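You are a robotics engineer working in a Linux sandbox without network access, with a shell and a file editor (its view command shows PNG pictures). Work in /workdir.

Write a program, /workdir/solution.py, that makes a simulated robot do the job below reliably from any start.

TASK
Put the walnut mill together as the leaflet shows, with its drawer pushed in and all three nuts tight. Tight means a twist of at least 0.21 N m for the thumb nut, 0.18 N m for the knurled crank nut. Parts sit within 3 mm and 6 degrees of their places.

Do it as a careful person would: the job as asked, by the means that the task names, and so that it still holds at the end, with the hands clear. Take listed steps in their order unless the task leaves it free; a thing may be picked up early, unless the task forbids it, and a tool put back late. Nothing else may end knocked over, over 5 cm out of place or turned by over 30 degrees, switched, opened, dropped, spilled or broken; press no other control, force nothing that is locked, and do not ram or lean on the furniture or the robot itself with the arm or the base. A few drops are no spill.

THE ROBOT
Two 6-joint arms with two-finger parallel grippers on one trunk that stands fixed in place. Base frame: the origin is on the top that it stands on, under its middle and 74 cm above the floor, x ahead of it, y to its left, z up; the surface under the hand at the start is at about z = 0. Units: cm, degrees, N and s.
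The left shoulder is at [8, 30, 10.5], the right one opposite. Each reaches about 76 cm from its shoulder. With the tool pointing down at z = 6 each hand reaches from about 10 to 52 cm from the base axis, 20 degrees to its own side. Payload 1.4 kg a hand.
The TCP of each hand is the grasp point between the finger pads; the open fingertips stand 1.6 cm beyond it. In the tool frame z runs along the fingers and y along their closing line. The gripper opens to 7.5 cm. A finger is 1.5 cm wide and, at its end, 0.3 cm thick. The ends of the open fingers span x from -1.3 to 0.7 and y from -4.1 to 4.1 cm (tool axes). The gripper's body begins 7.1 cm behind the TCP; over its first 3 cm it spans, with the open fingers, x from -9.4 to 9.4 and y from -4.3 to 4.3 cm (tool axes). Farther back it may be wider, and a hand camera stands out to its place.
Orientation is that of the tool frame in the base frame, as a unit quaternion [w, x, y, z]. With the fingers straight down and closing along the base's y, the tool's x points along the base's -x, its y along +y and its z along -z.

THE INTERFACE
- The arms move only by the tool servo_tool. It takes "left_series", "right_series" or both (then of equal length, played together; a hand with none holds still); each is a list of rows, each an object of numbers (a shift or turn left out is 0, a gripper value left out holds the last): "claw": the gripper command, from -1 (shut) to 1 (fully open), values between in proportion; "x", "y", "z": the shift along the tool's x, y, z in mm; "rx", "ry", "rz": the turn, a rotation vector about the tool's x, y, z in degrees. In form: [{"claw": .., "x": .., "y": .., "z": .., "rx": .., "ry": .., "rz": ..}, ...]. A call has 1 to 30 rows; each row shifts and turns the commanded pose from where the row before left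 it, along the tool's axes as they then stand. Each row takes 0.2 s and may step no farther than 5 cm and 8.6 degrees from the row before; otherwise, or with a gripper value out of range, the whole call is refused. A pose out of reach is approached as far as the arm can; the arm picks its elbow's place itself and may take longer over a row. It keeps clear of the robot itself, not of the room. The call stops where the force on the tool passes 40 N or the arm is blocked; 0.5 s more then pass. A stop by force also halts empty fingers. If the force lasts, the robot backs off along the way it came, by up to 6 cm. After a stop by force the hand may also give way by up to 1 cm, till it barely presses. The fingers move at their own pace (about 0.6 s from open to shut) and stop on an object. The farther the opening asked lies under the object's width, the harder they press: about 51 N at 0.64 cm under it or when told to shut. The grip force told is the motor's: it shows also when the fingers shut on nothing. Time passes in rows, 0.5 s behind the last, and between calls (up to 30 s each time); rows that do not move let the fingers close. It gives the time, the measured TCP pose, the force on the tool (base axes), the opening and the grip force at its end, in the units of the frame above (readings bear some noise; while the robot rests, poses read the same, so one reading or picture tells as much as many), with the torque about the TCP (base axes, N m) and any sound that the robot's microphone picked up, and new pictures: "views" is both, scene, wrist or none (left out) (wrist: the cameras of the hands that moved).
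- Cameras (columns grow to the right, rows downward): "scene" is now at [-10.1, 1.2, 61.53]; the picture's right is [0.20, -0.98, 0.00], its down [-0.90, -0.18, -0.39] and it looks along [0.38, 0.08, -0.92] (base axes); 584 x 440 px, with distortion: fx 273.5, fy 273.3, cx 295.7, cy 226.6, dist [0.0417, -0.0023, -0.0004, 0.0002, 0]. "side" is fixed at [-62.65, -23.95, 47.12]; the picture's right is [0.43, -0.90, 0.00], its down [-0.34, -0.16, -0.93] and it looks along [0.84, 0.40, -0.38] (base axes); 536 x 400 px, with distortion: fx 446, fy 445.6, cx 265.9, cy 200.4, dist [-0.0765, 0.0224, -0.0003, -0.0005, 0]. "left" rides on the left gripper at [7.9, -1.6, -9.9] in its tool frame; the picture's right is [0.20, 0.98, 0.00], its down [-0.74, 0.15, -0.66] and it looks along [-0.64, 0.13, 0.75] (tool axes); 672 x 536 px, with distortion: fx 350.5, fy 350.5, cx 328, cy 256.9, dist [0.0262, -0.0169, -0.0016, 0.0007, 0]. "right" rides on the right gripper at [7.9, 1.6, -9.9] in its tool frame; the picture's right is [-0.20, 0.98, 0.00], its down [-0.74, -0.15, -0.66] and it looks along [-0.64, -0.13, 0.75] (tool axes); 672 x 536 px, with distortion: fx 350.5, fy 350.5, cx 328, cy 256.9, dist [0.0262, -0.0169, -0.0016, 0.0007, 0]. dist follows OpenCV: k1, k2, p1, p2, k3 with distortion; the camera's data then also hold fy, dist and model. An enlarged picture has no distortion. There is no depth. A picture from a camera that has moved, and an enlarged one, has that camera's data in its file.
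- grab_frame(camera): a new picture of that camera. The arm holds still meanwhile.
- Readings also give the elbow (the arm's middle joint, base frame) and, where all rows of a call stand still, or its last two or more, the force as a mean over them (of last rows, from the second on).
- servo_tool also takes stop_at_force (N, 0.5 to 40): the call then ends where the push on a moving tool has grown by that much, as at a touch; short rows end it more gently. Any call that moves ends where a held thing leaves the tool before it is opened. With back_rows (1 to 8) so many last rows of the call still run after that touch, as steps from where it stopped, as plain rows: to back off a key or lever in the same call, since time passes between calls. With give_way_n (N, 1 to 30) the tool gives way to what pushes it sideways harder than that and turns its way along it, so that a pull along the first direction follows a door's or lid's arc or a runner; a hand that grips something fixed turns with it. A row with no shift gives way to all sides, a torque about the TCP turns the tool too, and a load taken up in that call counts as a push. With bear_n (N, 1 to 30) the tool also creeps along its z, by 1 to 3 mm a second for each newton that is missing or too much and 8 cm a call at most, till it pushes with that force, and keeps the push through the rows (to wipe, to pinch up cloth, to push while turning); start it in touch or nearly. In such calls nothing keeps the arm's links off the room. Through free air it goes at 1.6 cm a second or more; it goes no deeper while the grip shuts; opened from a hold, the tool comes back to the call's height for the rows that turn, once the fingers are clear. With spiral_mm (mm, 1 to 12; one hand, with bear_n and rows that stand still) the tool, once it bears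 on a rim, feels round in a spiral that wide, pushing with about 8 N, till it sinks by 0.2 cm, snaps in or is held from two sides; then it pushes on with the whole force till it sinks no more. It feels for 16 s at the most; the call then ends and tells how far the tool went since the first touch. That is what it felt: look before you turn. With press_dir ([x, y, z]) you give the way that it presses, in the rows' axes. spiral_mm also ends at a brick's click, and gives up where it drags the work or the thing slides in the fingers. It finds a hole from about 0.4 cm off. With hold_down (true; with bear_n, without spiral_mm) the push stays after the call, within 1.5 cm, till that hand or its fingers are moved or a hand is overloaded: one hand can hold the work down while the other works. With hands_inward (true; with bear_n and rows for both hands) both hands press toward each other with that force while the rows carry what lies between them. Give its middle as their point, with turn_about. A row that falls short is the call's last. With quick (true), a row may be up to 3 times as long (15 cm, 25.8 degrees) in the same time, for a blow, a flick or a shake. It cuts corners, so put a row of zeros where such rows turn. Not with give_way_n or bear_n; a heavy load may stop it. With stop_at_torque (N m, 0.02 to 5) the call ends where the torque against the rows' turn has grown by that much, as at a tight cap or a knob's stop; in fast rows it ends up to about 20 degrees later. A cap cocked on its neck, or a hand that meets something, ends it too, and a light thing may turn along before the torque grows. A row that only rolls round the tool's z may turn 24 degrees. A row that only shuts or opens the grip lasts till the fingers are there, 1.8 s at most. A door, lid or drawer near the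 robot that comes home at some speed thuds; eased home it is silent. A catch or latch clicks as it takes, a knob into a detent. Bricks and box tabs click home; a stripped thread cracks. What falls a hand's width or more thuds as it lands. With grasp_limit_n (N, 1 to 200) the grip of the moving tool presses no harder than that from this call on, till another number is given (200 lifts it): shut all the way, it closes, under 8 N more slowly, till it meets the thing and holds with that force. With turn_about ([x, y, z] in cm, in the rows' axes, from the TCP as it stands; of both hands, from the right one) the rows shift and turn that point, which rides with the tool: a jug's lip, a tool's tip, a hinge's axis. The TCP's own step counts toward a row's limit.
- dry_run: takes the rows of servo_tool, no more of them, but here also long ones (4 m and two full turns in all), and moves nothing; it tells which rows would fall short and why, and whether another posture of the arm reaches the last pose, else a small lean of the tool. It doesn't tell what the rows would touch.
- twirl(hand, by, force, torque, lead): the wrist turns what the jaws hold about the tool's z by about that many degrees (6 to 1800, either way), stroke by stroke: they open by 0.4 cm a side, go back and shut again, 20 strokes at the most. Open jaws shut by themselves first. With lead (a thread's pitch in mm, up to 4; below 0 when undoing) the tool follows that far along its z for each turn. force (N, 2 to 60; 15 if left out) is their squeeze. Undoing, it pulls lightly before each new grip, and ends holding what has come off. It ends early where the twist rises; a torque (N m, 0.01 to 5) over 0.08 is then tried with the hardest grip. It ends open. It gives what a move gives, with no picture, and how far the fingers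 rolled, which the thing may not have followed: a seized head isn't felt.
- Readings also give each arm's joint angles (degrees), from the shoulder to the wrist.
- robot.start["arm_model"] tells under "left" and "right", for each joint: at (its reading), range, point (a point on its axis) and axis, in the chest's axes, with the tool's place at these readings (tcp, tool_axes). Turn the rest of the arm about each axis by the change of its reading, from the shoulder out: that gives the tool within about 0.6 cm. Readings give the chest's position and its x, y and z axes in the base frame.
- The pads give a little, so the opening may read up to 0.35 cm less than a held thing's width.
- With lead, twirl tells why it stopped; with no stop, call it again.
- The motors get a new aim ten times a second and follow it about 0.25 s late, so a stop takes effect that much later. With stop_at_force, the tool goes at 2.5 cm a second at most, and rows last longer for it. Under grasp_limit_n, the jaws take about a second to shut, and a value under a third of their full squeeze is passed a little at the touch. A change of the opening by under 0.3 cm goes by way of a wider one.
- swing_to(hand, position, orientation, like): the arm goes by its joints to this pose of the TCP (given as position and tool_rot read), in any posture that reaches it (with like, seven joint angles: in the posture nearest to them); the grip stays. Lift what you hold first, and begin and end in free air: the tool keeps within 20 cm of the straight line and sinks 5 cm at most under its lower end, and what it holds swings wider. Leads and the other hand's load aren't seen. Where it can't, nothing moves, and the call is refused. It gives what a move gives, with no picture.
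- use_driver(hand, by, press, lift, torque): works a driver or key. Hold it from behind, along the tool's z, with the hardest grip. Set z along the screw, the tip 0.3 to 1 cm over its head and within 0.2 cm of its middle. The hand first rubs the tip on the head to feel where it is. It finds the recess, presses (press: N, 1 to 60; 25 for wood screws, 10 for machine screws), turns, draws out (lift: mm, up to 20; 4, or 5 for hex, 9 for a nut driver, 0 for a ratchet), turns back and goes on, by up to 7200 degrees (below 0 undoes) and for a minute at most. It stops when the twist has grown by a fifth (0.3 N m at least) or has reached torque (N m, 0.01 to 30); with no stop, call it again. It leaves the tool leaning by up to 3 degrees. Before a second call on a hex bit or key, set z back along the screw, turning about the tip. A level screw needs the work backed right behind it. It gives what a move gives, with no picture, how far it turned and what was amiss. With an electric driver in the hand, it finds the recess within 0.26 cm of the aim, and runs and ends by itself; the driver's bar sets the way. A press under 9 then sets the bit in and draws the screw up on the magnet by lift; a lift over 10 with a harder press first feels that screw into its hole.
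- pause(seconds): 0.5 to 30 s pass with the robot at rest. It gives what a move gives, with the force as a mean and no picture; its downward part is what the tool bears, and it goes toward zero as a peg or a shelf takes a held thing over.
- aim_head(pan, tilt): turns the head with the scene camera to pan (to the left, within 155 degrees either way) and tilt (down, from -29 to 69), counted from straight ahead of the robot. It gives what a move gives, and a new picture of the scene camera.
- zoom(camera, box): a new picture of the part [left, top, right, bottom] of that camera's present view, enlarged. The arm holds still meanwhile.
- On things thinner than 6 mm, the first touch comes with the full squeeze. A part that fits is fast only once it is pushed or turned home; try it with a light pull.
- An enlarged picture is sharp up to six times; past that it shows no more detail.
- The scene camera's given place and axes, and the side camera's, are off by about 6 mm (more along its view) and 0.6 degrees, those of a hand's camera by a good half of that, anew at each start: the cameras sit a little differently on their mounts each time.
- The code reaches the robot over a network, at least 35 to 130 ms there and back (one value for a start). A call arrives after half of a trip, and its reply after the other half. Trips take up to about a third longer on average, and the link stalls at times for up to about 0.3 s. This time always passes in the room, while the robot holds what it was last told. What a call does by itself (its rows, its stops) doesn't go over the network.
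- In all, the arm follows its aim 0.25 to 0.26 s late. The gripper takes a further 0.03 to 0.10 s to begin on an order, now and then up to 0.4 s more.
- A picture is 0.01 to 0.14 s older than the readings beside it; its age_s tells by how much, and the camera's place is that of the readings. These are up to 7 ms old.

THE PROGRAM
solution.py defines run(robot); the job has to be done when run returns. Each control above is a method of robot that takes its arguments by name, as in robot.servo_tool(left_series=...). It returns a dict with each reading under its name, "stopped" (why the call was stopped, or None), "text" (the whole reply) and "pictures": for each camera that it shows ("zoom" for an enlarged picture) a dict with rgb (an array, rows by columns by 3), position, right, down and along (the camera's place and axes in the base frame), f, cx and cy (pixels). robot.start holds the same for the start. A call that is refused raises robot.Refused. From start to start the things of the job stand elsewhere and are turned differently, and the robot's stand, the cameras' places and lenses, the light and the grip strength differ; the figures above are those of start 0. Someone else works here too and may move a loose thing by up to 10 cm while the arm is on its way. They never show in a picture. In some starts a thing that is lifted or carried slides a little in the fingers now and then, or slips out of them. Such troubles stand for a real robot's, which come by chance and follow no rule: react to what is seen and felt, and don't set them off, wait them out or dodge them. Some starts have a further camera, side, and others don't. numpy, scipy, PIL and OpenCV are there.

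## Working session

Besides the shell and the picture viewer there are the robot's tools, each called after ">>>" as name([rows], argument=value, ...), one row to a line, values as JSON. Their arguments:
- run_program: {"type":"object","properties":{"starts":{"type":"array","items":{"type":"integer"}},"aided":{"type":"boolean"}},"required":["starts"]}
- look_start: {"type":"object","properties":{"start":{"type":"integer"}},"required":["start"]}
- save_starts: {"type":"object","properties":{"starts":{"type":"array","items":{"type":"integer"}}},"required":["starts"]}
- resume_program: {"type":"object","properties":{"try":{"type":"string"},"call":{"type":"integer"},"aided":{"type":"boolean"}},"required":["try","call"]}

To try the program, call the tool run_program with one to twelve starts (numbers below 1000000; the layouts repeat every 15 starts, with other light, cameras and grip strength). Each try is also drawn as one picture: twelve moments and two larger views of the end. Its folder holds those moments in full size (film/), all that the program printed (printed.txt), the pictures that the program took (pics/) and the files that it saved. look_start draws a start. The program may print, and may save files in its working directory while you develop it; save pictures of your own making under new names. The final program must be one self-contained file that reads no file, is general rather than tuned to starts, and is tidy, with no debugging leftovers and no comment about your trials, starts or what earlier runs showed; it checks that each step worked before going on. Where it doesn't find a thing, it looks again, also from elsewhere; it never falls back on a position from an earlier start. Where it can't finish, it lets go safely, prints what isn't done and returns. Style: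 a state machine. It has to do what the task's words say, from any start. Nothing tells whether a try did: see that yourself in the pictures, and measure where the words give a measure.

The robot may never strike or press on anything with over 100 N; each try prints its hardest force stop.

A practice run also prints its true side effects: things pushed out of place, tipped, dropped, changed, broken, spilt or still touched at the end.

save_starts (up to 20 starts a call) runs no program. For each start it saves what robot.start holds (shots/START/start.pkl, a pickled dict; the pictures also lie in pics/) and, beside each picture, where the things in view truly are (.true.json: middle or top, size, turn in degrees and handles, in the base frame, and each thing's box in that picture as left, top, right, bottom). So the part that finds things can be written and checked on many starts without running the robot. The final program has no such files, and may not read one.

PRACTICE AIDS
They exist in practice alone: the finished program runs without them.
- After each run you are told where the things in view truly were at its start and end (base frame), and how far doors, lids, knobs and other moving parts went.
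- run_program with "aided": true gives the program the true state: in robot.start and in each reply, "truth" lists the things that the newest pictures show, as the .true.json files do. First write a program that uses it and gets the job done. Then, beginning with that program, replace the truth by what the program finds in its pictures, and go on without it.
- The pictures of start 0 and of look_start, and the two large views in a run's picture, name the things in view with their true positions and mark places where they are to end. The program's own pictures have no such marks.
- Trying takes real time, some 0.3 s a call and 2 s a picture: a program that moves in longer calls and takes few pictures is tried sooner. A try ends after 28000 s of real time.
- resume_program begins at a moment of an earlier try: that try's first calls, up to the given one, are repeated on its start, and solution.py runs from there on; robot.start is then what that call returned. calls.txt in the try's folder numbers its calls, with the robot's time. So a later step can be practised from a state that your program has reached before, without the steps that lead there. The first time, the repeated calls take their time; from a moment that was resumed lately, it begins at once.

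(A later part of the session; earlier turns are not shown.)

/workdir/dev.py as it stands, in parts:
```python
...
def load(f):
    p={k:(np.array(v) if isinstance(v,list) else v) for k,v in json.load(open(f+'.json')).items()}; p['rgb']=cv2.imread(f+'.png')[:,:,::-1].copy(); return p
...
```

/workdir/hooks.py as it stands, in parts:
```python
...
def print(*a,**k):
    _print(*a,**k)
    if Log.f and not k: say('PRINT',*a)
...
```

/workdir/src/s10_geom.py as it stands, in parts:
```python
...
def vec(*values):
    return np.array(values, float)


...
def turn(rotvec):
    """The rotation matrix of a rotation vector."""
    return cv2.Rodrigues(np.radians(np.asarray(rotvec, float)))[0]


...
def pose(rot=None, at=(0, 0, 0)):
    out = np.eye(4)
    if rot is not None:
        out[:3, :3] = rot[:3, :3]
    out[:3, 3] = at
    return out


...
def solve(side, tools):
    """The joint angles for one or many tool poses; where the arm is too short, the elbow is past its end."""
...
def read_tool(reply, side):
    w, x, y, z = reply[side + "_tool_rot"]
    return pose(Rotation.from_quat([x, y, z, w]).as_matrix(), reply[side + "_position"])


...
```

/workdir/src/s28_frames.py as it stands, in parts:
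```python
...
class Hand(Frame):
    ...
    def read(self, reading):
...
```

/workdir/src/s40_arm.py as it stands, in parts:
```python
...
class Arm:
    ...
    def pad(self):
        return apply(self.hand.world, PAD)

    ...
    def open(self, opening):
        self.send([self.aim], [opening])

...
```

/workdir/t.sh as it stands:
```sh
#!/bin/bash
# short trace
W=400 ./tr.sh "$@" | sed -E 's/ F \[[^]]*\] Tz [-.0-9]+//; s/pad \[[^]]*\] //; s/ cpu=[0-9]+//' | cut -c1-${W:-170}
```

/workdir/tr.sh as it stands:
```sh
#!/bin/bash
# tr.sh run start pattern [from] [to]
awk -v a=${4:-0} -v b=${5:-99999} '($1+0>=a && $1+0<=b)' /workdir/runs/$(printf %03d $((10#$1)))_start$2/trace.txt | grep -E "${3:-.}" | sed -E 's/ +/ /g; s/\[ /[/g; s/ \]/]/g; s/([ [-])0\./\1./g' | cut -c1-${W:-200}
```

```bash
cd /workdir; sed -n '60,200p' dev.py | cut -c1-200 | grep -A7 "^def \(upto\|why\|world_of\)"; sed -n '/^SIDES/,$p' src/s10_geom.py; cat > /tmp/a.py <<'E'
exec(open('dev.py').read())
L=pickle.load(open('runs/028_start34/log.pkl','rb'))
S=pickle.load(open('shots/4/start.pkl','rb'))
told=None
for n,name,k,r in L:
    if name!='servo_tool' or 'left_series' not in k: continue
    if told is None: told=read_tool(r,'left'); continue
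    for row in k['left_series']:
        told=told@pose(turn(vec(row['rx'],row['ry'],row['rz'])),vec(row['x'],row['y'],row['z'])/10)
    if n in(81,82,83,84,131,132,208,209) or 270<n<330 and len(k['left_series'])>3: print(n,len(k['left_series']),'told',solve('left',told).round(1),'err',(solve('left',read_tool(r,'left'))-solve('left',told)).round(1),r['left_ft_force'],r['left_torque'])
    if r['stopped'] or 'short' in r['text']: told=read_tool(r,'left')
E
python3 /tmp/a.py
```

```text
def world_of(n):
    s=Job(FakeRobot(pickle.load(open(f'/workdir/shots/{n}/start.pkl','rb'))))
    for t in TT[n]:
        if t['name'] in TN:
            p=next(p for p in s.parts if p.kind.name==TN[t['name']] and not p.found); p.put(s.table,truth_pose(t)); p.found=True
    s.room.set_clutter(truth_heights(TT[n])); s.room.rest={'left':vec(20,-35,100,55,0,0),'right':vec(-20,-35,100,55,0,0)}
    return s
def why(s,p,place,moves,top=6):
    tools,widths,poor=p.kind.grasps; at=((place@p.kind.turns)[:,None]@tools).reshape(-1,4,4); w=np.tile(widths,len(p.kind.turns))
    for a in s.arms.values():
        st=[(m@at,w,0) for m in moves]+[(moved(moves[0]@at,b*way_out(moves[0]@at)),np.minimum(w+1.4,7.5),.2*b) for b in (0,1.5,3.5,6)]
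        Q=[solve(a.side,t) for t,_,_ in st]; J=np.array([joint_room(a.side,q) for q in Q]); ok=np.flatnonzero(J.min(0)>-5)
        if not len(ok): print(a.side,'out of reach',J.min(0).max()); continue
        C=np.array([s.room.clearance(a,q[ok],o[ok],[p])-wn for q,(t,o,wn) in zip(Q,st)]); S=np.array([strain(a.side,q[ok]) for q in Q]).max(0)
        sc=np.minimum(C.min((0,2)),(J.min(0)[ok]-5)/10)
--
def upto(s,n):
    for s.done,step in enumerate(STEPS[:n]):
        p=[p for p in s.loose_parts if p.kind.name==step.name][-1]; p.put(s.mill,s.part(step.holder).world@step.seat)
    s.done=n
def pano(n):
    S=pickle.load(open(f'/workdir/runs/009_start{n}/shots.pkl','rb'))
    r,W=[(r,p) for t,c,r,p in S if t=='whole'][0]; tiles=[p for t,c,r,p in S if t=='tile']
    s=Job(FakeRobot(pickle.load(open(f'/workdir/shots/{n}/start.pkl','rb')))); s.head.local=camera_pose(W)
SIDES = ("left", "right")
RANDOM = np.random.default_rng(0)


def vec(*values):
    return np.array(values, float)


def norm(v):
    return float(np.linalg.norm(v))


def unit(v):
    return np.asarray(v, float) / max(norm(v), 1e-12)


def wrap(angle, period=360.0):
    return (angle + period / 2) % period - period / 2


def turn(rotvec):
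    """The rotation matrix of a rotation vector."""
    return cv2.Rodrigues(np.radians(np.asarray(rotvec, float)))[0]


def rotvec_of(rot):
    return Rotation.from_matrix(rot[:3, :3]).as_rotvec(degrees=True)


def pose(rot=None, at=(0, 0, 0)):
    out = np.eye(4)
    if rot is not None:
        out[:3, :3] = rot[:3, :3]
    out[:3, 3] = at
    return out


def shift(x=0.0, y=0.0, z=0.0):
    return pose(None, (x, y, z))


def moved(poses, by):
    """One or many poses, shifted along the base's axes."""
    out = np.array(poses)
    out[..., :3, 3] += by
    return out


def hinge(axis, angle):
    """Poses turned about a coordinate axis by one or many angles."""
    out = np.zeros(np.shape(angle) + (4, 4)) + np.eye(4)
    i, j = (axis + 1) % 3, (axis + 2) % 3
    out[..., i, i] = out[..., j, j] = np.cos(np.radians(angle))
    out[..., j, i] = np.sin(np.radians(angle))
    out[..., i, j] = -out[..., j, i]
    return out


def rot_x(angle):
    return hinge(0, angle)


def rot_y(angle):
    return hinge(1, angle)


def rot_z(angle):
    return hinge(2, angle)


def flat_pose(x, y, yaw=0.0, z=0.0):
    return shift(x, y, z) @ rot_z(yaw)


def twisted(twist):
    """The pose of six numbers: a shift and a rotation vector."""
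    return pose(turn(twist[3:]), twist[:3])


def twist_of(t):
    return vec(*t[:3, 3], *rotvec_of(t))


def twist_map(t):
    """Takes a small twist of a frame to the twist of the pose t that hangs on it."""
    out = np.kron(np.eye(2), t[:3, :3].T)
    out[:3, 3:] = np.radians(t[:3, :3].T @ np.cross(np.eye(3), t[:3, 3]).T)
    return out


def inverse(t):
    return np.linalg.inv(t)


def apply(t, points):
    """Points moved by one pose, or by each of many."""
    turned = np.asarray(points, float) @ np.swapaxes(t[..., :3, :3], -1, -2)
    return turned + (t[:3, 3] if t.ndim == 2 else t[..., None, :3, 3])


def yaw_of(t):
    return math.degrees(math.atan2(t[1, 0] - t[0, 1], t[0, 0] + t[1, 1]))


def bearing(v):
    return math.degrees(math.atan2(v[1], v[0]))


def heading(angle):
    return vec(math.cos(math.radians(angle)), math.sin(math.radians(angle)), 0)


def angle_between(a, b):
    return math.degrees(math.atan2(norm(np.cross(a, b)), float(np.dot(a, b))))


def tilt_of(t):
    return angle_between(t[:3, 2], UP)


def gap(a, b):
    """How far two poses lie apart: distance and angle."""
    return norm(a[:3, 3] - b[:3, 3]), norm(rotvec_of(a[:3, :3].T @ b[:3, :3]))


def blend(a, b, share):
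    rot = a[:3, :3] @ turn(share * rotvec_of(a[:3, :3].T @ b[:3, :3]))
    return pose(rot, a[:3, 3] + share * (b[:3, 3] - a[:3, 3]))


def aligning(a, b):
    """The least rotation that takes the direction a to b."""
    return turn(unit(np.cross(a, b)) * angle_between(a, b))


def turned_about(rot, point):
    return pose(rot, point - rot[:3, :3] @ point)


DOWN = pose(np.diag([-1.0, 1.0, -1.0]))


def tool_pose(at, azimuth, lean=0.0):
    """The tool at a point, its fingers leaning from straight down toward an azimuth."""
    return pose(rot_z(azimuth) @ rot_y(-lean) @ DOWN, at)


# ----------------------------------------------------------------------------
# Kinematics. Joints: swivel, shoulder, elbow, pitch, yaw, roll, counted alike for both arms.
# ----------------------------------------------------------------------------

ROOT = {"left": vec(6, 30, 10.5), "right": vec(6, -30, 10.5)}
SHOULDER_OUT, UPPER_ARM, FOREARM, FOREARM_RISE = 2.0, 26.4, 24.5, 6.0
WRIST, HAND, HAND_OFFSET = 7.4, 16.63, 4.4
JOINT_LOW = {"left": vec(-173, -88, 24, -88, -88, -118), "right": vec(-148, -88, 24, -88, -88, -118)}
JOINT_HIGH = {"left": vec(148, 118, 175, 88, 88, 118), "right": vec(173, 118, 175, 88, 88, 118)}


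def joints_from_reading(side, reading):
    mirror = 1.0 if side == "right" else -1.0
    a = reading
    return vec(mirror * a[0], a[1], a[3], a[4], mirror * (a[5] - 90), mirror * a[6])


def links(side, q):
    """For one or many postures, the frames of swivel, upper arm, forearm, wrist, hand root, hand and tool."""
    q = np.moveaxis(np.asarray(q, float), -1, 0)
    swivel = shift(*ROOT[side]) @ rot_z(q[0])
    upper = swivel @ moved(rot_y(q[1]), (SHOULDER_OUT, 0, 0))
    fore = upper @ moved(rot_y(q[2] - 90), (0, 0, UPPER_ARM))
    wrist = fore @ moved(rot_y(q[3] - 90), (FOREARM, 0, FOREARM_RISE))
    root = wrist @ moved(rot_x(-q[4]), (0, 0, -WRIST))
    hand = root @ rot_z(-q[5])
    tool = hand @ pose(DOWN, (-HAND_OFFSET, 0, -HAND))
    return swivel, upper, fore, wrist, root, hand, tool


def forward(side, q):
    return links(side, q)[-1]


def solve(side, tools):
    """The joint angles for one or many tool poses; where the arm is too short, the elbow is past its end."""
    tools = np.asarray(tools, float)
    x, z = tools[..., :3, 0], tools[..., :3, 2]
    w = tools[..., :3, 3] - HAND_OFFSET * x - HAND * z - ROOT[side]
    swivel = np.arctan2(w[..., 1], w[..., 0])
    c, s = np.cos(swivel), np.sin(swivel)
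    z_out, z_side = z[..., 0] * c + z[..., 1] * s, z[..., 1] * c - z[..., 0] * s
    x_out, x_side = x[..., 0] * c + x[..., 1] * s, x[..., 1] * c - x[..., 0] * s
    lean = np.arctan2(z_out, -z[..., 2])
    yaw = -np.arcsin(np.clip(z_side, -1, 1))
    x_ahead = x_out * np.cos(lean) + x[..., 2] * np.sin(lean)
    x_up = x[..., 2] * np.cos(lean) - x_out * np.sin(lean)
    roll = np.arctan2(x_side * np.cos(yaw) - x_up * np.sin(yaw), -x_ahead)
    out = np.hypot(w[..., 0], w[..., 1]) - WRIST * np.sin(lean) - SHOULDER_OUT
    up = w[..., 2] + WRIST * np.cos(lean)
    fore = math.hypot(FOREARM, FOREARM_RISE)
    bend = np.arccos(np.clip((out ** 2 + up ** 2 - UPPER_ARM ** 2 - fore ** 2) / (2 * UPPER_ARM * fore), -1, 1))
    shoulder = np.arctan2(out, up) - np.arctan2(fore * np.sin(bend), UPPER_ARM + fore * np.cos(bend))
    elbow = bend + math.atan2(FOREARM_RISE, FOREARM)
    pitch = math.pi - lean - shoulder - elbow
    return np.degrees(np.stack([swivel, shoulder, elbow, pitch, yaw, roll], -1))


def joint_room(side, q):
    """How many degrees the joints keep from their ends (negative: out of reach)."""
    return np.minimum(q - JOINT_LOW[side], JOINT_HIGH[side] - q).min(-1)


def within_reach(side, tool):
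    """The nearest tool pose that the joints allow; the tool turns rather than leaves its place."""
    q, low, high = solve(side, tool), JOINT_LOW[side], JOINT_HIGH[side]
    if joint_room(side, q) > 0:
        return tool

    def miss(joints):
        return twist_of(inverse(tool) @ forward(side, joints)) * np.repeat((1, 0.1), 3)

    return forward(side, least_squares(miss, np.clip(q, low + 0.1, high - 0.1), bounds=(low, high), max_nfev=30).x)


def read_tool(reply, side):
    w, x, y, z = reply[side + "_tool_rot"]
    return pose(Rotation.from_quat([x, y, z, w]).as_matrix(), reply[side + "_position"])


def row_between(a, b):
    """The servo row that takes the commanded pose a to b."""
    step = inverse(a) @ b
    return dict(zip(("x", "y", "z", "rx", "ry", "rz"), map(float, (*step[:3, 3] * 10, *rotvec_of(step)))))


def jacobian(side, q):
    """The tool's shift (cm) and turn (degrees), in base axes, for a degree of each joint."""
    *frames, tool = links(side, q)
    axes = np.array([sign * f[:3, k] for f, k, sign in zip(frames, (2, 1, 1, 1, 0, 2), (1, 1, 1, 1, -1, -1))])
    arms = tool[:3, 3] - np.array([f[:3, 3] for f in frames])
    return np.vstack([np.radians(np.cross(axes, arms)).T, axes.T])
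81 30 told [-44.5  -4.7  81.1  63.3  -2.9  14.4] err [ 0.   0.2  0.5  0.8 -0.4 -0.2] [-2.1, 2.4, -4.8] [-0.01, -0.03, -0.05]
82 27 told [-108.1  -21.3  132.2   73.    -3.9   69.9] err [ 0.1 -0.5 -2.  -8.  -1.4  0.4] [-1.1, -3.6, 2.5] [-0.06, 0.03, 0.13]
83 3 told [-108.1  -21.3  132.2   73.    -3.9   69.9] err [-0.1 -0.4 -2.  -8.  -1.4  0.3] [-0.8, -6.4, 4.1] [0.0, 0.04, 0.12]
84 4 told [-107.5  -21.6  128.8   66.5   -4.6   71. ] err [-0.   0.4  0.3 -1.7 -0.5 -0.3] [-0.7, 1.2, -2.3] [-0.19, -0.05, 0.04]
131 22 told [-107.5  -21.6  131.5   71.1   -4.4   70.4] err [-0.  -1.  -2.5 -3.1 -0.7  0.6] [-2.5, -5.3, 12.4] [0.91, -0.02, 0.23]
132 3 told [-107.5  -21.6  131.5   71.1   -4.4   70.4] err [-0.  -1.  -2.5 -3.1 -0.7  0.6] [-2.6, -5.3, 12.0] [0.85, -0.03, 0.2]
208 26 told [ -98.4  -23.   130.2   76.4  -23.2 -101. ] err [ 0.1 -0.4 -0.9 -6.1  1.6 -1.3] [-2.6, -5.0, 0.8] [-0.16, 0.1, 0.11]
209 3 told [ -98.4  -23.   130.2   76.4  -23.2 -101. ] err [ 0.1 -0.4 -0.9 -6.1  1.6 -1.3] [-3.3, -3.6, 1.5] [-0.1, 0.09, 0.1]
271 7 told [-94.5 -51.9 153.5  56.6 -24.5 -91.3] err [-0.2  7.1 -6.7 -1.2  3.  -3.6] [-6.7, -3.3, 20.7] [1.52, 0.06, 0.45]
272 7 told [-94.5 -51.9 153.5  56.6 -24.5 -91.3] err [-0.2  7.1 -6.7 -1.3  3.  -3.6] [-6.6, -4.3, 19.3] [1.51, 0.01, 0.4]
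273 5 told [-92.  -51.  152.5  55.6 -22.9 -89.5] err [-2.7  6.2 -5.6 -0.3  1.4 -5.4] [-7.0, -4.1, 20.9] [1.53, 0.03, 0.43]
274 5 told [-92.  -51.  152.4  55.6 -22.9 -89.5] err [-2.7  6.2 -5.6 -0.3  1.4 -5.4] [-7.3, -2.8, 20.1] [1.51, 0.02, 0.42]
275 5 told [-92.  -51.  152.4  55.6 -22.9 -89.5] err [-2.7  6.2 -5.6 -0.2  1.4 -5.4] [-7.1, -3.8, 20.1] [1.53, 0.03, 0.45]
276 5 told [-92.  -51.  152.4  55.6 -22.9 -89.5] err [-2.8  6.2 -5.6 -0.2  1.3 -5.5] [-6.6, -3.0, 19.9] [1.51, 0.03, 0.42]
277 5 told [-92.  -50.9 152.4  55.6 -22.9 -89.5] err [-2.8  6.2 -5.6 -0.2  1.3 -5.6] [-6.6, -2.8, 20.3] [1.5, 0.04, 0.45]
278 30 told [-86.  -53.3 154.   54.2 -21.  -83. ] err [ -8.6   8.5  -7.2   1.1  -0.6 -12. ] [-6.6, -3.1, 19.5] [1.5, 0.1, 0.44]
280 28 told [-103.1  -49.3  153.1   61.7  -28.   -98.6] err [-5.4  9.5 -7.5 -2.7 -3.9 -9.3] [-1.0, -4.9, 19.1] [1.39, 0.12, 0.16]
281 22 told [-84.1 -53.8 154.3  53.7 -20.3 -81. ] err [-24.4  14.1  -8.8   5.3 -11.6 -27. ] [-0.3, -4.6, 17.6] [1.39, 0.15, 0.12]
282 6 told [-110.6  -46.1  145.5   66.2  -29.4 -108.5] err [ 2.   6.4 -0.  -7.2 -2.5  0.4] [0.3, -4.3, 17.5] [1.33, 0.09, 0.11]
286 6 told [-116.8  -54.6  150.5   65.6  -33.1 -118. ] err [ 8.1 14.9 -5.  -6.5  1.2  9.9] [-0.3, -4.9, 17.3] [1.38, 0.12, 0.16]
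290 6 told [-116.7  -54.6  150.6   65.6  -33.1 -118. ] err [ 8.2 15.  -5.1 -6.5  1.3 10.1] [-0.4, -3.7, 17.5] [1.33, 0.16, 0.13]
294 6 told [-116.8  -54.5  150.5   65.6  -33.2 -118. ] err [ 8.2 14.9 -5.1 -6.5  1.3 10. ] [-0.8, -4.4, 17.4] [1.39, 0.13, 0.13]
298 4 told [-114.9  -51.4  149.7   64.   -32.9 -115.9] err [ 6.3 11.8 -4.2 -5.   1.   7.9] [-1.2, -4.3, 18.1] [1.34, 0.18, 0.12]
299 4 told [-114.9  -51.5  149.7   64.   -32.9 -115.9] err [ 6.3 11.9 -4.2 -4.9  1.   7.9] [-0.4, -4.4, 18.0] [1.32, 0.14, 0.14]
300 4 told [-114.8  -51.5  149.7   64.   -32.9 -115.8] err [ 6.2 11.9 -4.3 -4.9  1.   7.8] [0.8, -4.9, 17.6] [1.36, 0.13, 0.13]
301 4 told [-114.8  -51.5  149.7   64.   -32.9 -115.8] err [ 6.2 11.9 -4.3 -4.9  1.   7.8] [-0.5, -4.8, 17.3] [1.37, 0.11, 0.13]
302 4 told [-114.8  -51.6  149.7   63.9  -32.9 -115.8] err [ 6.3 11.9 -4.3 -4.9  1.2  7.9] [-0.1, -5.1, 17.3] [1.35, 0.09, 0.14]
303 19 told [-111.2  -57.2  151.3   64.2  -31.6 -112. ] err [ 2.6 17.5 -5.8 -5.2 -0.2  4. ] [-0.4, -4.4, 18.3] [1.34, 0.19, 0.16]
304 30 told [-57.7 -64.4 160.8  46.7  -3.4 -63.6] err [-50.9  24.6 -15.3  12.3 -28.4 -44.3] [0.3, -4.5, 17.1] [1.34, 0.15, 0.14]
306 12 told [-114.9  -54.8  150.8   65.4  -33.4 -117.8] err [-2.4 20.3 -8.1 -1.5 -3.7  1.4] [6.5, -6.5, 15.4] [1.21, 0.12, -0.29]
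307 6 told [-114.8  -54.9  150.8   65.3  -33.4 -117.7] err [-1.6 13.2 -5.6 -4.2 -2.2  0.4] [-4.9, -7.2, 13.2] [0.59, -0.83, -0.01]
308 6 told [-115.8  -54.3  150.6   65.   -32.8 -118. ] err [ 0.3  9.7 -4.5 -4.2 -2.4  1. ] [-4.3, -7.3, 12.6] [0.66, -0.89, -0.06]
309 6 told [-114.7  -55.   150.9   65.2  -33.4 -117.5] err [-0.8 10.3 -4.7 -4.4 -1.8  0.5] [-2.6, -7.8, 12.0] [0.67, -0.86, -0.08]
310 4 told [-114.9  -52.9  150.1   64.1  -33.8 -117.5] err [-0.6  8.2 -3.9 -3.3 -1.4  0.5] [-2.7, -7.9, 13.2] [0.66, -0.84, -0.07]
311 4 told [-114.9  -52.9  150.1   64.1  -33.8 -117.5] err [-0.6  8.2 -3.9 -3.3 -1.4  0.5] [-2.8, -7.5, 13.1] [0.64, -0.86, -0.05]
312 4 told [-114.9  -52.9  150.1   64.1  -33.8 -117.4] err [-0.6  8.2 -3.9 -3.3 -1.4  0.4] [-2.5, -7.5, 12.9] [0.64, -0.81, -0.1]
313 4 told [-114.9  -52.9  150.1   64.1  -33.8 -117.4] err [-0.6  8.2 -3.9 -3.3 -1.4  0.4] [-2.0, -7.3, 13.4] [0.61, -0.83, -0.06]
314 4 told [-114.8  -52.9  150.1   64.1  -33.8 -117.4] err [-0.7  8.3 -3.9 -3.3 -1.5  0.2] [-2.6, -8.1, 13.2] [0.54, -0.84, -0.08]
315 24 told [-108.5  -57.8  151.7   63.5  -31.2 -110.7] err [-7.1 13.  -5.5 -2.7 -4.  -6.5] [-1.5, -8.5, 11.7] [0.49, -0.78, -0.06]
316 27 told [-117.3  -53.7  150.8   68.2  -33.3 -118. ] err [ 1.8  8.8 -4.6 -7.4 -1.9  0.9] [-0.7, -7.7, 13.2] [0.5, -0.83, -0.1]
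317 15 told [-106.6  -58.6  151.9   63.1  -30.5 -108.7] err [-8.9 13.7 -5.7 -2.2 -4.6 -8.4] [-1.4, -7.8, 12.2] [0.51, -0.77, -0.12]
318 6 told [-118.8  -53.5  150.4   64.2  -32.8 -118. ] err [ 2.1  9.3 -4.2 -3.5 -2.7  0.8] [2.5, -7.0, 11.6] [0.65, -0.74, -0.3]
322 4 told [-116.7  -44.2  146.2   60.7  -35.5 -117.2] err [-0. -0.  0.  0. -0. -0.] [2.2, -7.6, 11.3] [0.59, -0.78, -0.2]
327 30 told [-50.1 -19.   90.2  54.3   1.5  -9.9] err [-5.   7.9  4.2  3.2 -8.5  3.6] [-1.5, 1.2, -2.4] [-0.01, 0.03, 0.05]
328 19 told [-11.2   7.3 105.2  54.8  14.5  46.7] err [ -0.    4.    0.3   1.6 -15.3   3.9] [0.4, -1.6, -0.5] [-0.05, 0.06, -0.02]
```

```bash
cd /workdir; python3 - <<'E'
import pickle
L=pickle.load(open('/workdir/runs/028_start34/log.pkl','rb')); last=None
for n,name,k,r in L:
    if name in('zoom','grab_frame') and r.get('truth'):
        for t in r['truth']:
            if 'drawer' in t['name'] and t['centre'][0]<15 and t!=last: print(n,t['centre'],t['yaw'],t['tilt'],t['foot_top_z']); last=t
E
W=200 ./t.sh 28 34 . 255 272 | tail -14; ls runs/028_start34/look | grep jpg | tail -12 | tr '\n' ' '; python3 - <<'E'
import cv2,glob,numpy as np
f=sorted(glob.glob('/workdir/runs/028_start34/look/02[6-9]*.jpg'))
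a=[cv2.imread(x) for x in f[:3]]; w=max(x.shape[1] for x in a)
a=np.vstack([np.pad(x,((0,0),(0,w-x.shape[1]),(0,0))) for x in a[:2]]); cv2.imwrite('/tmp/m.jpg',a[:,:1440])
E
```

```text
85 [6.0, 14.5, 7.1] -88.0 8 [3.9, 10.3]
134 [6.3, 15.6, 8.1] -88.0 5 [5.2, 11.0]
211 [6.0, 14.6, 7.3] -86.0 9 [3.8, 10.7]
260 [6.3, 16.0, 8.0] -87.0 4 [5.3, 10.7]
267 [6.8, 15.4, 6.5] -82.0 14 [2.8, 10.1]
283 [6.3, 15.4, 7.0] -87.0 9 [3.5, 10.4]
287 [6.3, 15.4, 6.9] -87.0 9 [3.5, 10.4]
319 [5.2, 14.4, 5.3] -91.0 31 [0.2, 10.4]
257 move<travel l 49 lag [-.49 -1.98 1.69] w .35 off [-13.42 -2.95 4.18] rot [-5.13 .46 -.91]
258 move<travel l 3 lag [-.49 -1.98 1.69] w .35 off [-13.43 -2.95 4.18] rot [-5.16 .45 -.8]
259 move<travel r 28 lag [.02 -.12 -.05] w 7.49 
261 LOOK True 1 base=0.83 .8/0.9 dhand [.28 -.26 -.5] dlocal [-. -.02 . -. -. -.16] true-est [.05 -.23 -.17] tilt 0/0.5
264 LOOK True 4 drawer=0.56 .3/0.7/0.5 dhand [.02 -.1 .02] dlocal [-.12 -.08 .13 -.14 1.75 .73] true-est [.2 -.29 -.32] tilt 4/3.6
265 move<pass_gate l 9 lag [-1.04 -2.62 1.09] w 1.25 off [-12.64 -3.4 .97] rot [-5.94 3.41 1.41]
266 move<pass_gate l 3 lag [-1.04 -2.62 1.08] w 1.25 off [-12.65 -3.39 .96] rot [-5.94 3.4 1.42]
269 LOOK True 4 drawer=0.62 .6/0.7/0.5 dhand [-.06 -.32 .09] dlocal [-.76 -.37 1.89 1.6 20.2 4.52] true-est [.22 -.32 -.17] tilt 14/14.3
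270 !! left hand out of reach, approached as far as the arm can: row 3 (row 3: the arm would meet the robot's body; short by .2 cm and 5.0 degrees)
270 move<pass_gate l 3 lag [. . .] w 1.7 off [-12.82 -3.35 2.54] rot [-1.95 4.1 1.8]
271 !! left hand out of reach, approached as far as the arm can: row 1 (row 1: the arm would meet the robot's body; short by .8 cm and 1.0 degrees)
271 move<pass_gate l 7 lag [. . .] w 1.7 off [-12.82 -3.35 2.55] rot [-1.94 4.1 1.8]
272 !! left hand out of reach, approached as far as the arm can: row 1 (row 1: the arm would meet the robot's body; short by .7 cm and 1.0 degrees)
272 move<pass_gate l 7 lag [. . .] w 1.7 off [-12.81 -3.35 2.54] rot [-1.93 4.1 1.8]
0246.jpg 0249.jpg 0255.jpg 0261.jpg 0264.jpg 0269.jpg 0285.jpg 0289.jpg 0293.jpg 0297.jpg 0321.jpg 0325.jpg 
```

View /tmp/m.jpg

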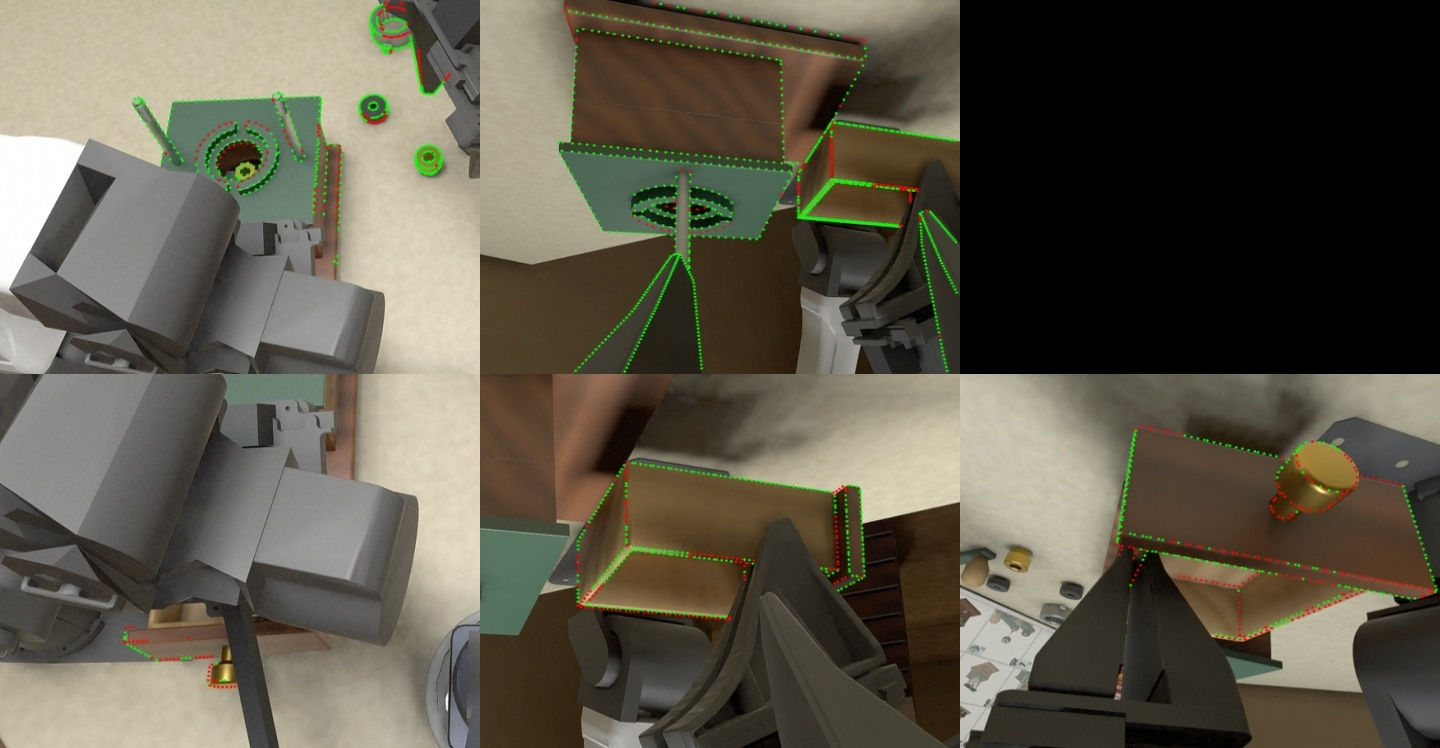

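```bash
cd /workdir; W=210 ./tr.sh 28 35 . 236 272 | head -30; grep -c "out of reach" runs/0{19,20,21,22,24,28}_*/trace.txt | grep -v ":0"; cat src/s45_kinds.py; ls runs/028_start35/look | grep jpg | tail -5 | tr '\n' ' '
```

```text
237 LOOK True 1 spindle=0.79 base=0.83 .8/0.7/0.8 dhand [.01 .06 .] dlocal [.06 -. .05 .21 -.55 .36] true-est [-.5 -.02 -.08] tilt 0/0.1
237 STATE choose spindle t=395 cpu=65 
237 STATE advance spindle t=395 cpu=65 
237 STATE choose hopper t=395 cpu=65 
237 STATE fetch hopper t=396 cpu=66 hopper left cost 2.7 final True w .3 pad [-.72 4.09 4.95] q [15. 36. 82. 17. -1. -1.] -> [-9. -26. 124. 45. 27. 30.]
238 move<travel r 21 pad [40.2 -32.99 27.48] lag [.15 -.02 -.22] w 3.84 F [.2 .1 -.8] Tz -.01 
239 move<travel l 19 pad [58.47 43.58 10.77] lag [-.18 -.39 .27] w 2.94 F [.2 1.2 -.2] Tz -.05 
242 LOOK True 1 hopper=0.84 .8/0.9/0.8 dhand [-.03 -.25 .05] dlocal [-.01 . .01 -.03 -.03 -.02] true-est [-.77 -.02 -.07] tilt 0/0.2
243 move<reach l 6 pad [60.17 44.56 6.66] lag [-.08 .1 .] w 2.94 F [-.6 -.5 .7] Tz -.04 
245 LOOK True 1 hopper=0.83 .8/0.9 dhand [-.01 -.06 .1] dlocal [-.03 -.01 .01 -.03 .01 .55] true-est [-.74 -.01 -.07] tilt 0/0.2
246 move<reach l 3 pad [60.76 44.7 4.75] lag [-.16 .07 -.27] w 2.94 F [-2.8 -1. -.3] Tz -.06 
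247 move<settle l 1 pad [61.05 44.76 4.92] lag [.16 .13 -.04] w 2.94 F [-4.8 -1. -.7] Tz .13 
248 move<settle l 1 pad [61.08 44.6 5.] lag [.13 -.05 .01] w 2.94 F [8.5 2.1 .] Tz -.03 
249 move<settle l 1 pad [60.98 44.7 4.84] lag [.02 .08 -.17] w 2.94 F [2.4 .3 1.2] Tz .04 
250 move<settle l 1 pad [60.88 44.64 4.75] lag [-.05 .01 -.24] w 2.94 F [-.3 -.6 -.9] Tz .01 
251 move<settle l 1 pad [60.9 44.64 4.98] lag [-.01 .02 .02] w 2.94 F [2.6 1. -.7] Tz .04 
252 shut<grasp l 2 pad [60.9 44.61 4.94] lag [. -.03 -.04] w .44 F [2.4 .8 .1] Tz .07 
253 move<fetch l 6 pad [60.4 44.39 8.93] lag [-.48 -.23 -1.02] w .44 F [-3. -1.1 -2.3] Tz .0 off [32.53 23.59 -6.62] rot [.73 1.05 64.33]
254 move<fetch l 3 pad [60.36 44.55 8.92] lag [-.52 -.08 -1.02] w .44 F [1.2 .2 -1.3] Tz .04 off [32.5 23.74 -6.62] rot [.69 1.18 64.56]
256 LOOK True 1 hopper=0.91 .9/0.9 dhand [-.13 -.01 -.04] dlocal [-.32 .06 .08 .05 -.21 -2.16] true-est [-.57 .05 -.19] tilt 2/1.3
256 STATE insert hopper t=417 cpu=67 
257 !! stopped in row 10 (left hand): the held thing left the tool; the commanded pose is now the measured one
257 move<travel l 20 pad [52.67 30.74 21.39] lag [. . .] w .0 F [-1.1 .3 -.4] Tz -.02 off [22.72 10.03 5.93] rot [-.14 -.63 35.31]
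257 PRINT insert: the left arm was stopped on its way
257 STATE recover hopper t=419 cpu=67 
257 STATE unload hopper t=419 cpu=67 
258 relax<unload l 4 pad [52.66 30.71 21.4] lag [-.01 -.02 -.] w .0 F [-.4 -.7 .4] Tz .01 off [22.69 10.01 5.93] rot [-.16 -.62 35.06]
259 relax<let_go l 4 pad [52.66 30.7 21.38] lag [-. -.01 -.02] w 1.99 F [.8 .1 1.1] Tz .03 
260 move<let_go l 7 pad [50.4 31.17 26.43] lag [.11 -.04 -.44] w 1.99 F [. -.3 -1.3] Tz .02 
260 STATE recover hopper t=422 cpu=67 
runs/019_start44/trace.txt:1
runs/028_start34/trace.txt:30


# ----------------------------------------------------------------------------
# How each part can lie and be held.
# ----------------------------------------------------------------------------

ROUND = np.arange(0, 360, 10)
LEANS = np.arange(-180, 180, 5)


class Kind:
    """A kind of part.

    turns: the turns about its axis that make no difference to a hand.
    pinches: where the pads may hold it: (pose with y along the closing line, width, how poor a hold it is).
    tips: how it can lie on the table, as turns from upright; the usual way comes first.
    marks: the shape by which an almost round part shows its turn, and after how many degrees that repeats.
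    """

    def __init__(self, name, shape, colours, turns, pinches, tips, marks=None):
        self.name, self.shape, self.pinches, self.marks = name, shape, pinches, marks
        self.colours, self.round = colours.split(), turns is ROUND
        self.turns = rot_z(np.array(turns, float))
        self.rests = [moved(tip, -UP * apply(tip, shape.corners)[:, 2].min()) for tip in tips]

    def lying(self, rest, step):
        """One way of lying at all the turns that differ, with the middle over the origin."""
        period = 360 / len(self.turns) if abs(rest[2, 2]) > 0.99 else 360
        return rot_z(np.arange(0, period, step)) @ moved(rest, apply(rest, self.shape.middle) * (-1, -1, 0))

    def alike(self, places):
        return (np.array(places)[:, None] @ self.turns).reshape(-1, 4, 4)

    @cached_property
    def grasps(self):
        """The tool's poses on the part, with their widths and costs."""
        found = []
        for pinch, width, cost in self.pinches:
            tools = pinch @ rot_y(-LEANS) @ DOWN @ shift(*-PAD)
            fingers = FINGER_BALLS[:, :3] + np.outer(FINGER_BALLS[:, 4], (0, width / 2 + 0.3, 0))
            palm = ARM_BALLS["left"][ARM_BALLS["left"][:, 4] == 6]
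            room = self.shape.distance(apply(tools, palm[:, :3]).reshape(-1, 3)).reshape(len(tools), -1) - palm[:, 3]
            clear = ~self.shape.contains(apply(tools, fingers)).any(1) & (room.min(1) > 0.8)
            found += [(tool, width, cost) for tool in tools[clear]]
        return [np.array(column) for column in zip(*found)]


def both_ways(*pinches):
    return [(at @ rot_z(angle), width, cost) for at, width, cost in pinches for angle in (0, 180)]


def across(width, *heights):
    """Pinches across a round part; the first height is the best."""
    return [(shift(z=z), width, 0.3 * k) for k, z in enumerate(heights)]


UPRIGHT, UPSIDE_DOWN, ON_EDGE = np.eye(4), rot_y(180), rot_y(90)
DRAWER_KNOB, CRANK_KNOB, KNOB_WIDTH = vec(0, -6.65, 2.4), vec(8.25, 0, 3.0), 2.52
KINDS = {kind.name: kind for kind in (
    Kind("base", BASE, "green mahogany", [0], [], [UPRIGHT]),
    Kind("leaflet", LEAFLET, "paper", [0], [], [UPRIGHT]),
    Kind("drawer", DRAWER, "pine mahogany", [0],
         both_ways(*[(shift(x, -4.03, 3.3), 1.15, 0.1 * abs(x)) for x in (-1.5, 0, 1.5)],
                   *[(flat_pose(x, -0.8, 90, 2.8), 0.35, 0.4) for x in (-4.22, 4.22)], (flat_pose(0, -6.2, 90, 2.4), 1.8, 4.0)),
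         [UPRIGHT, UPSIDE_DOWN @ rot_x(3), ON_EDGE @ rot_z(-4.4), rot_y(-90) @ rot_z(4.4), rot_x(-90)]),
    Kind("block", BLOCK, "pine", [0, 90, 180, 270], [], [UPRIGHT]),
    Kind("bridge", BRIDGE, "green", [0, 180], [(shift(x, 0, 0.95), 3.0, 0.15 * abs(x)) for x in (-4.2, -2.5, 0, 2.5, 4.2)],
         [UPRIGHT, rot_x(90)]),
    Kind("crank", CRANK, "green pine", [0],
         both_ways(*[(flat_pose(0, 0, angle, 0.92), 2.6, abs(angle) / 60) for angle in (-24, -12, 0, 12, 24)],
                   *[(shift(x, 0, 0.9), 1.64, 0.1 * x) for x in (2.8, 4.8)],
                   *[(shift(*CRANK_KNOB) @ rot_z(angle), KNOB_WIDTH, 1.5) for angle in range(0, 180, 12)]),
         [UPRIGHT, rot_y(158.5), rot_x(90), rot_x(-90)]),
    Kind("hopper", HOPPER, "cream", ROUND,
         [(shift(0, y, 4.95), 0.3, 0.0) for y in (-4.15, 4.15)] + [(shift(z=0.5), 6.6, 2.0)],
         [UPRIGHT, UPSIDE_DOWN, rot_y(76.6)]),
    Kind("spindle", SPINDLE, "steel", ROUND, across(1.2, 9.0, 7.8, 6.8, 10.2) + [(shift(z=11.4), 1.2, 5.0)],
         [rot_y(96.5)], (Shape(SPINDLE.solids[1]), 90)),
    Kind("burr ring", RING, "steel", [0, 180],
         [(flat_pose(0, 0, angle, 1.8), 5.2, 0.0) for angle in range(0, 180, 15)]
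         + [(rot_z(angle) @ shift(0, y, 1.8), 0.75, 0.7) for angle in range(0, 180, 15) for y in (-2.22, 2.22)]
         + [(shift(z=0.6) @ rot_z(90), 5.2, 1.0)],
         [UPRIGHT, UPSIDE_DOWN, ON_EDGE], (Shape(*RING.solids[1:], vague=[rod(2.65, -1, 3)]), 180)),
    Kind("bushing", BUSHING, "brass", ROUND, across(2.6, 1.98, 1.2), [UPRIGHT, UPSIDE_DOWN, ON_EDGE]),
    Kind("thumb nut", THUMB_NUT, "black", ROUND, across(2.96, 1.1, 0.4), [UPRIGHT, UPSIDE_DOWN, ON_EDGE]),
    Kind("crank nut", CRANK_NUT, "steel", ROUND, across(2.54, 1.1, 0.4), [UPRIGHT, UPSIDE_DOWN, ON_EDGE]))}


class Part(Body):
    def __init__(self, kind, base):
        super().__init__(kind.shape, base)
        self.kind = kind
        self.found = False
        self.missed_at = []

    @property
    def lies_as_usual(self):
        return len(self.kind.rests) == 1 or angle_between(self.world[2, :3], self.kind.rests[0][2, :3]) < 30
0237.jpg 0242.jpg 0245.jpg 0256.jpg 0271_seek.jpg 
```

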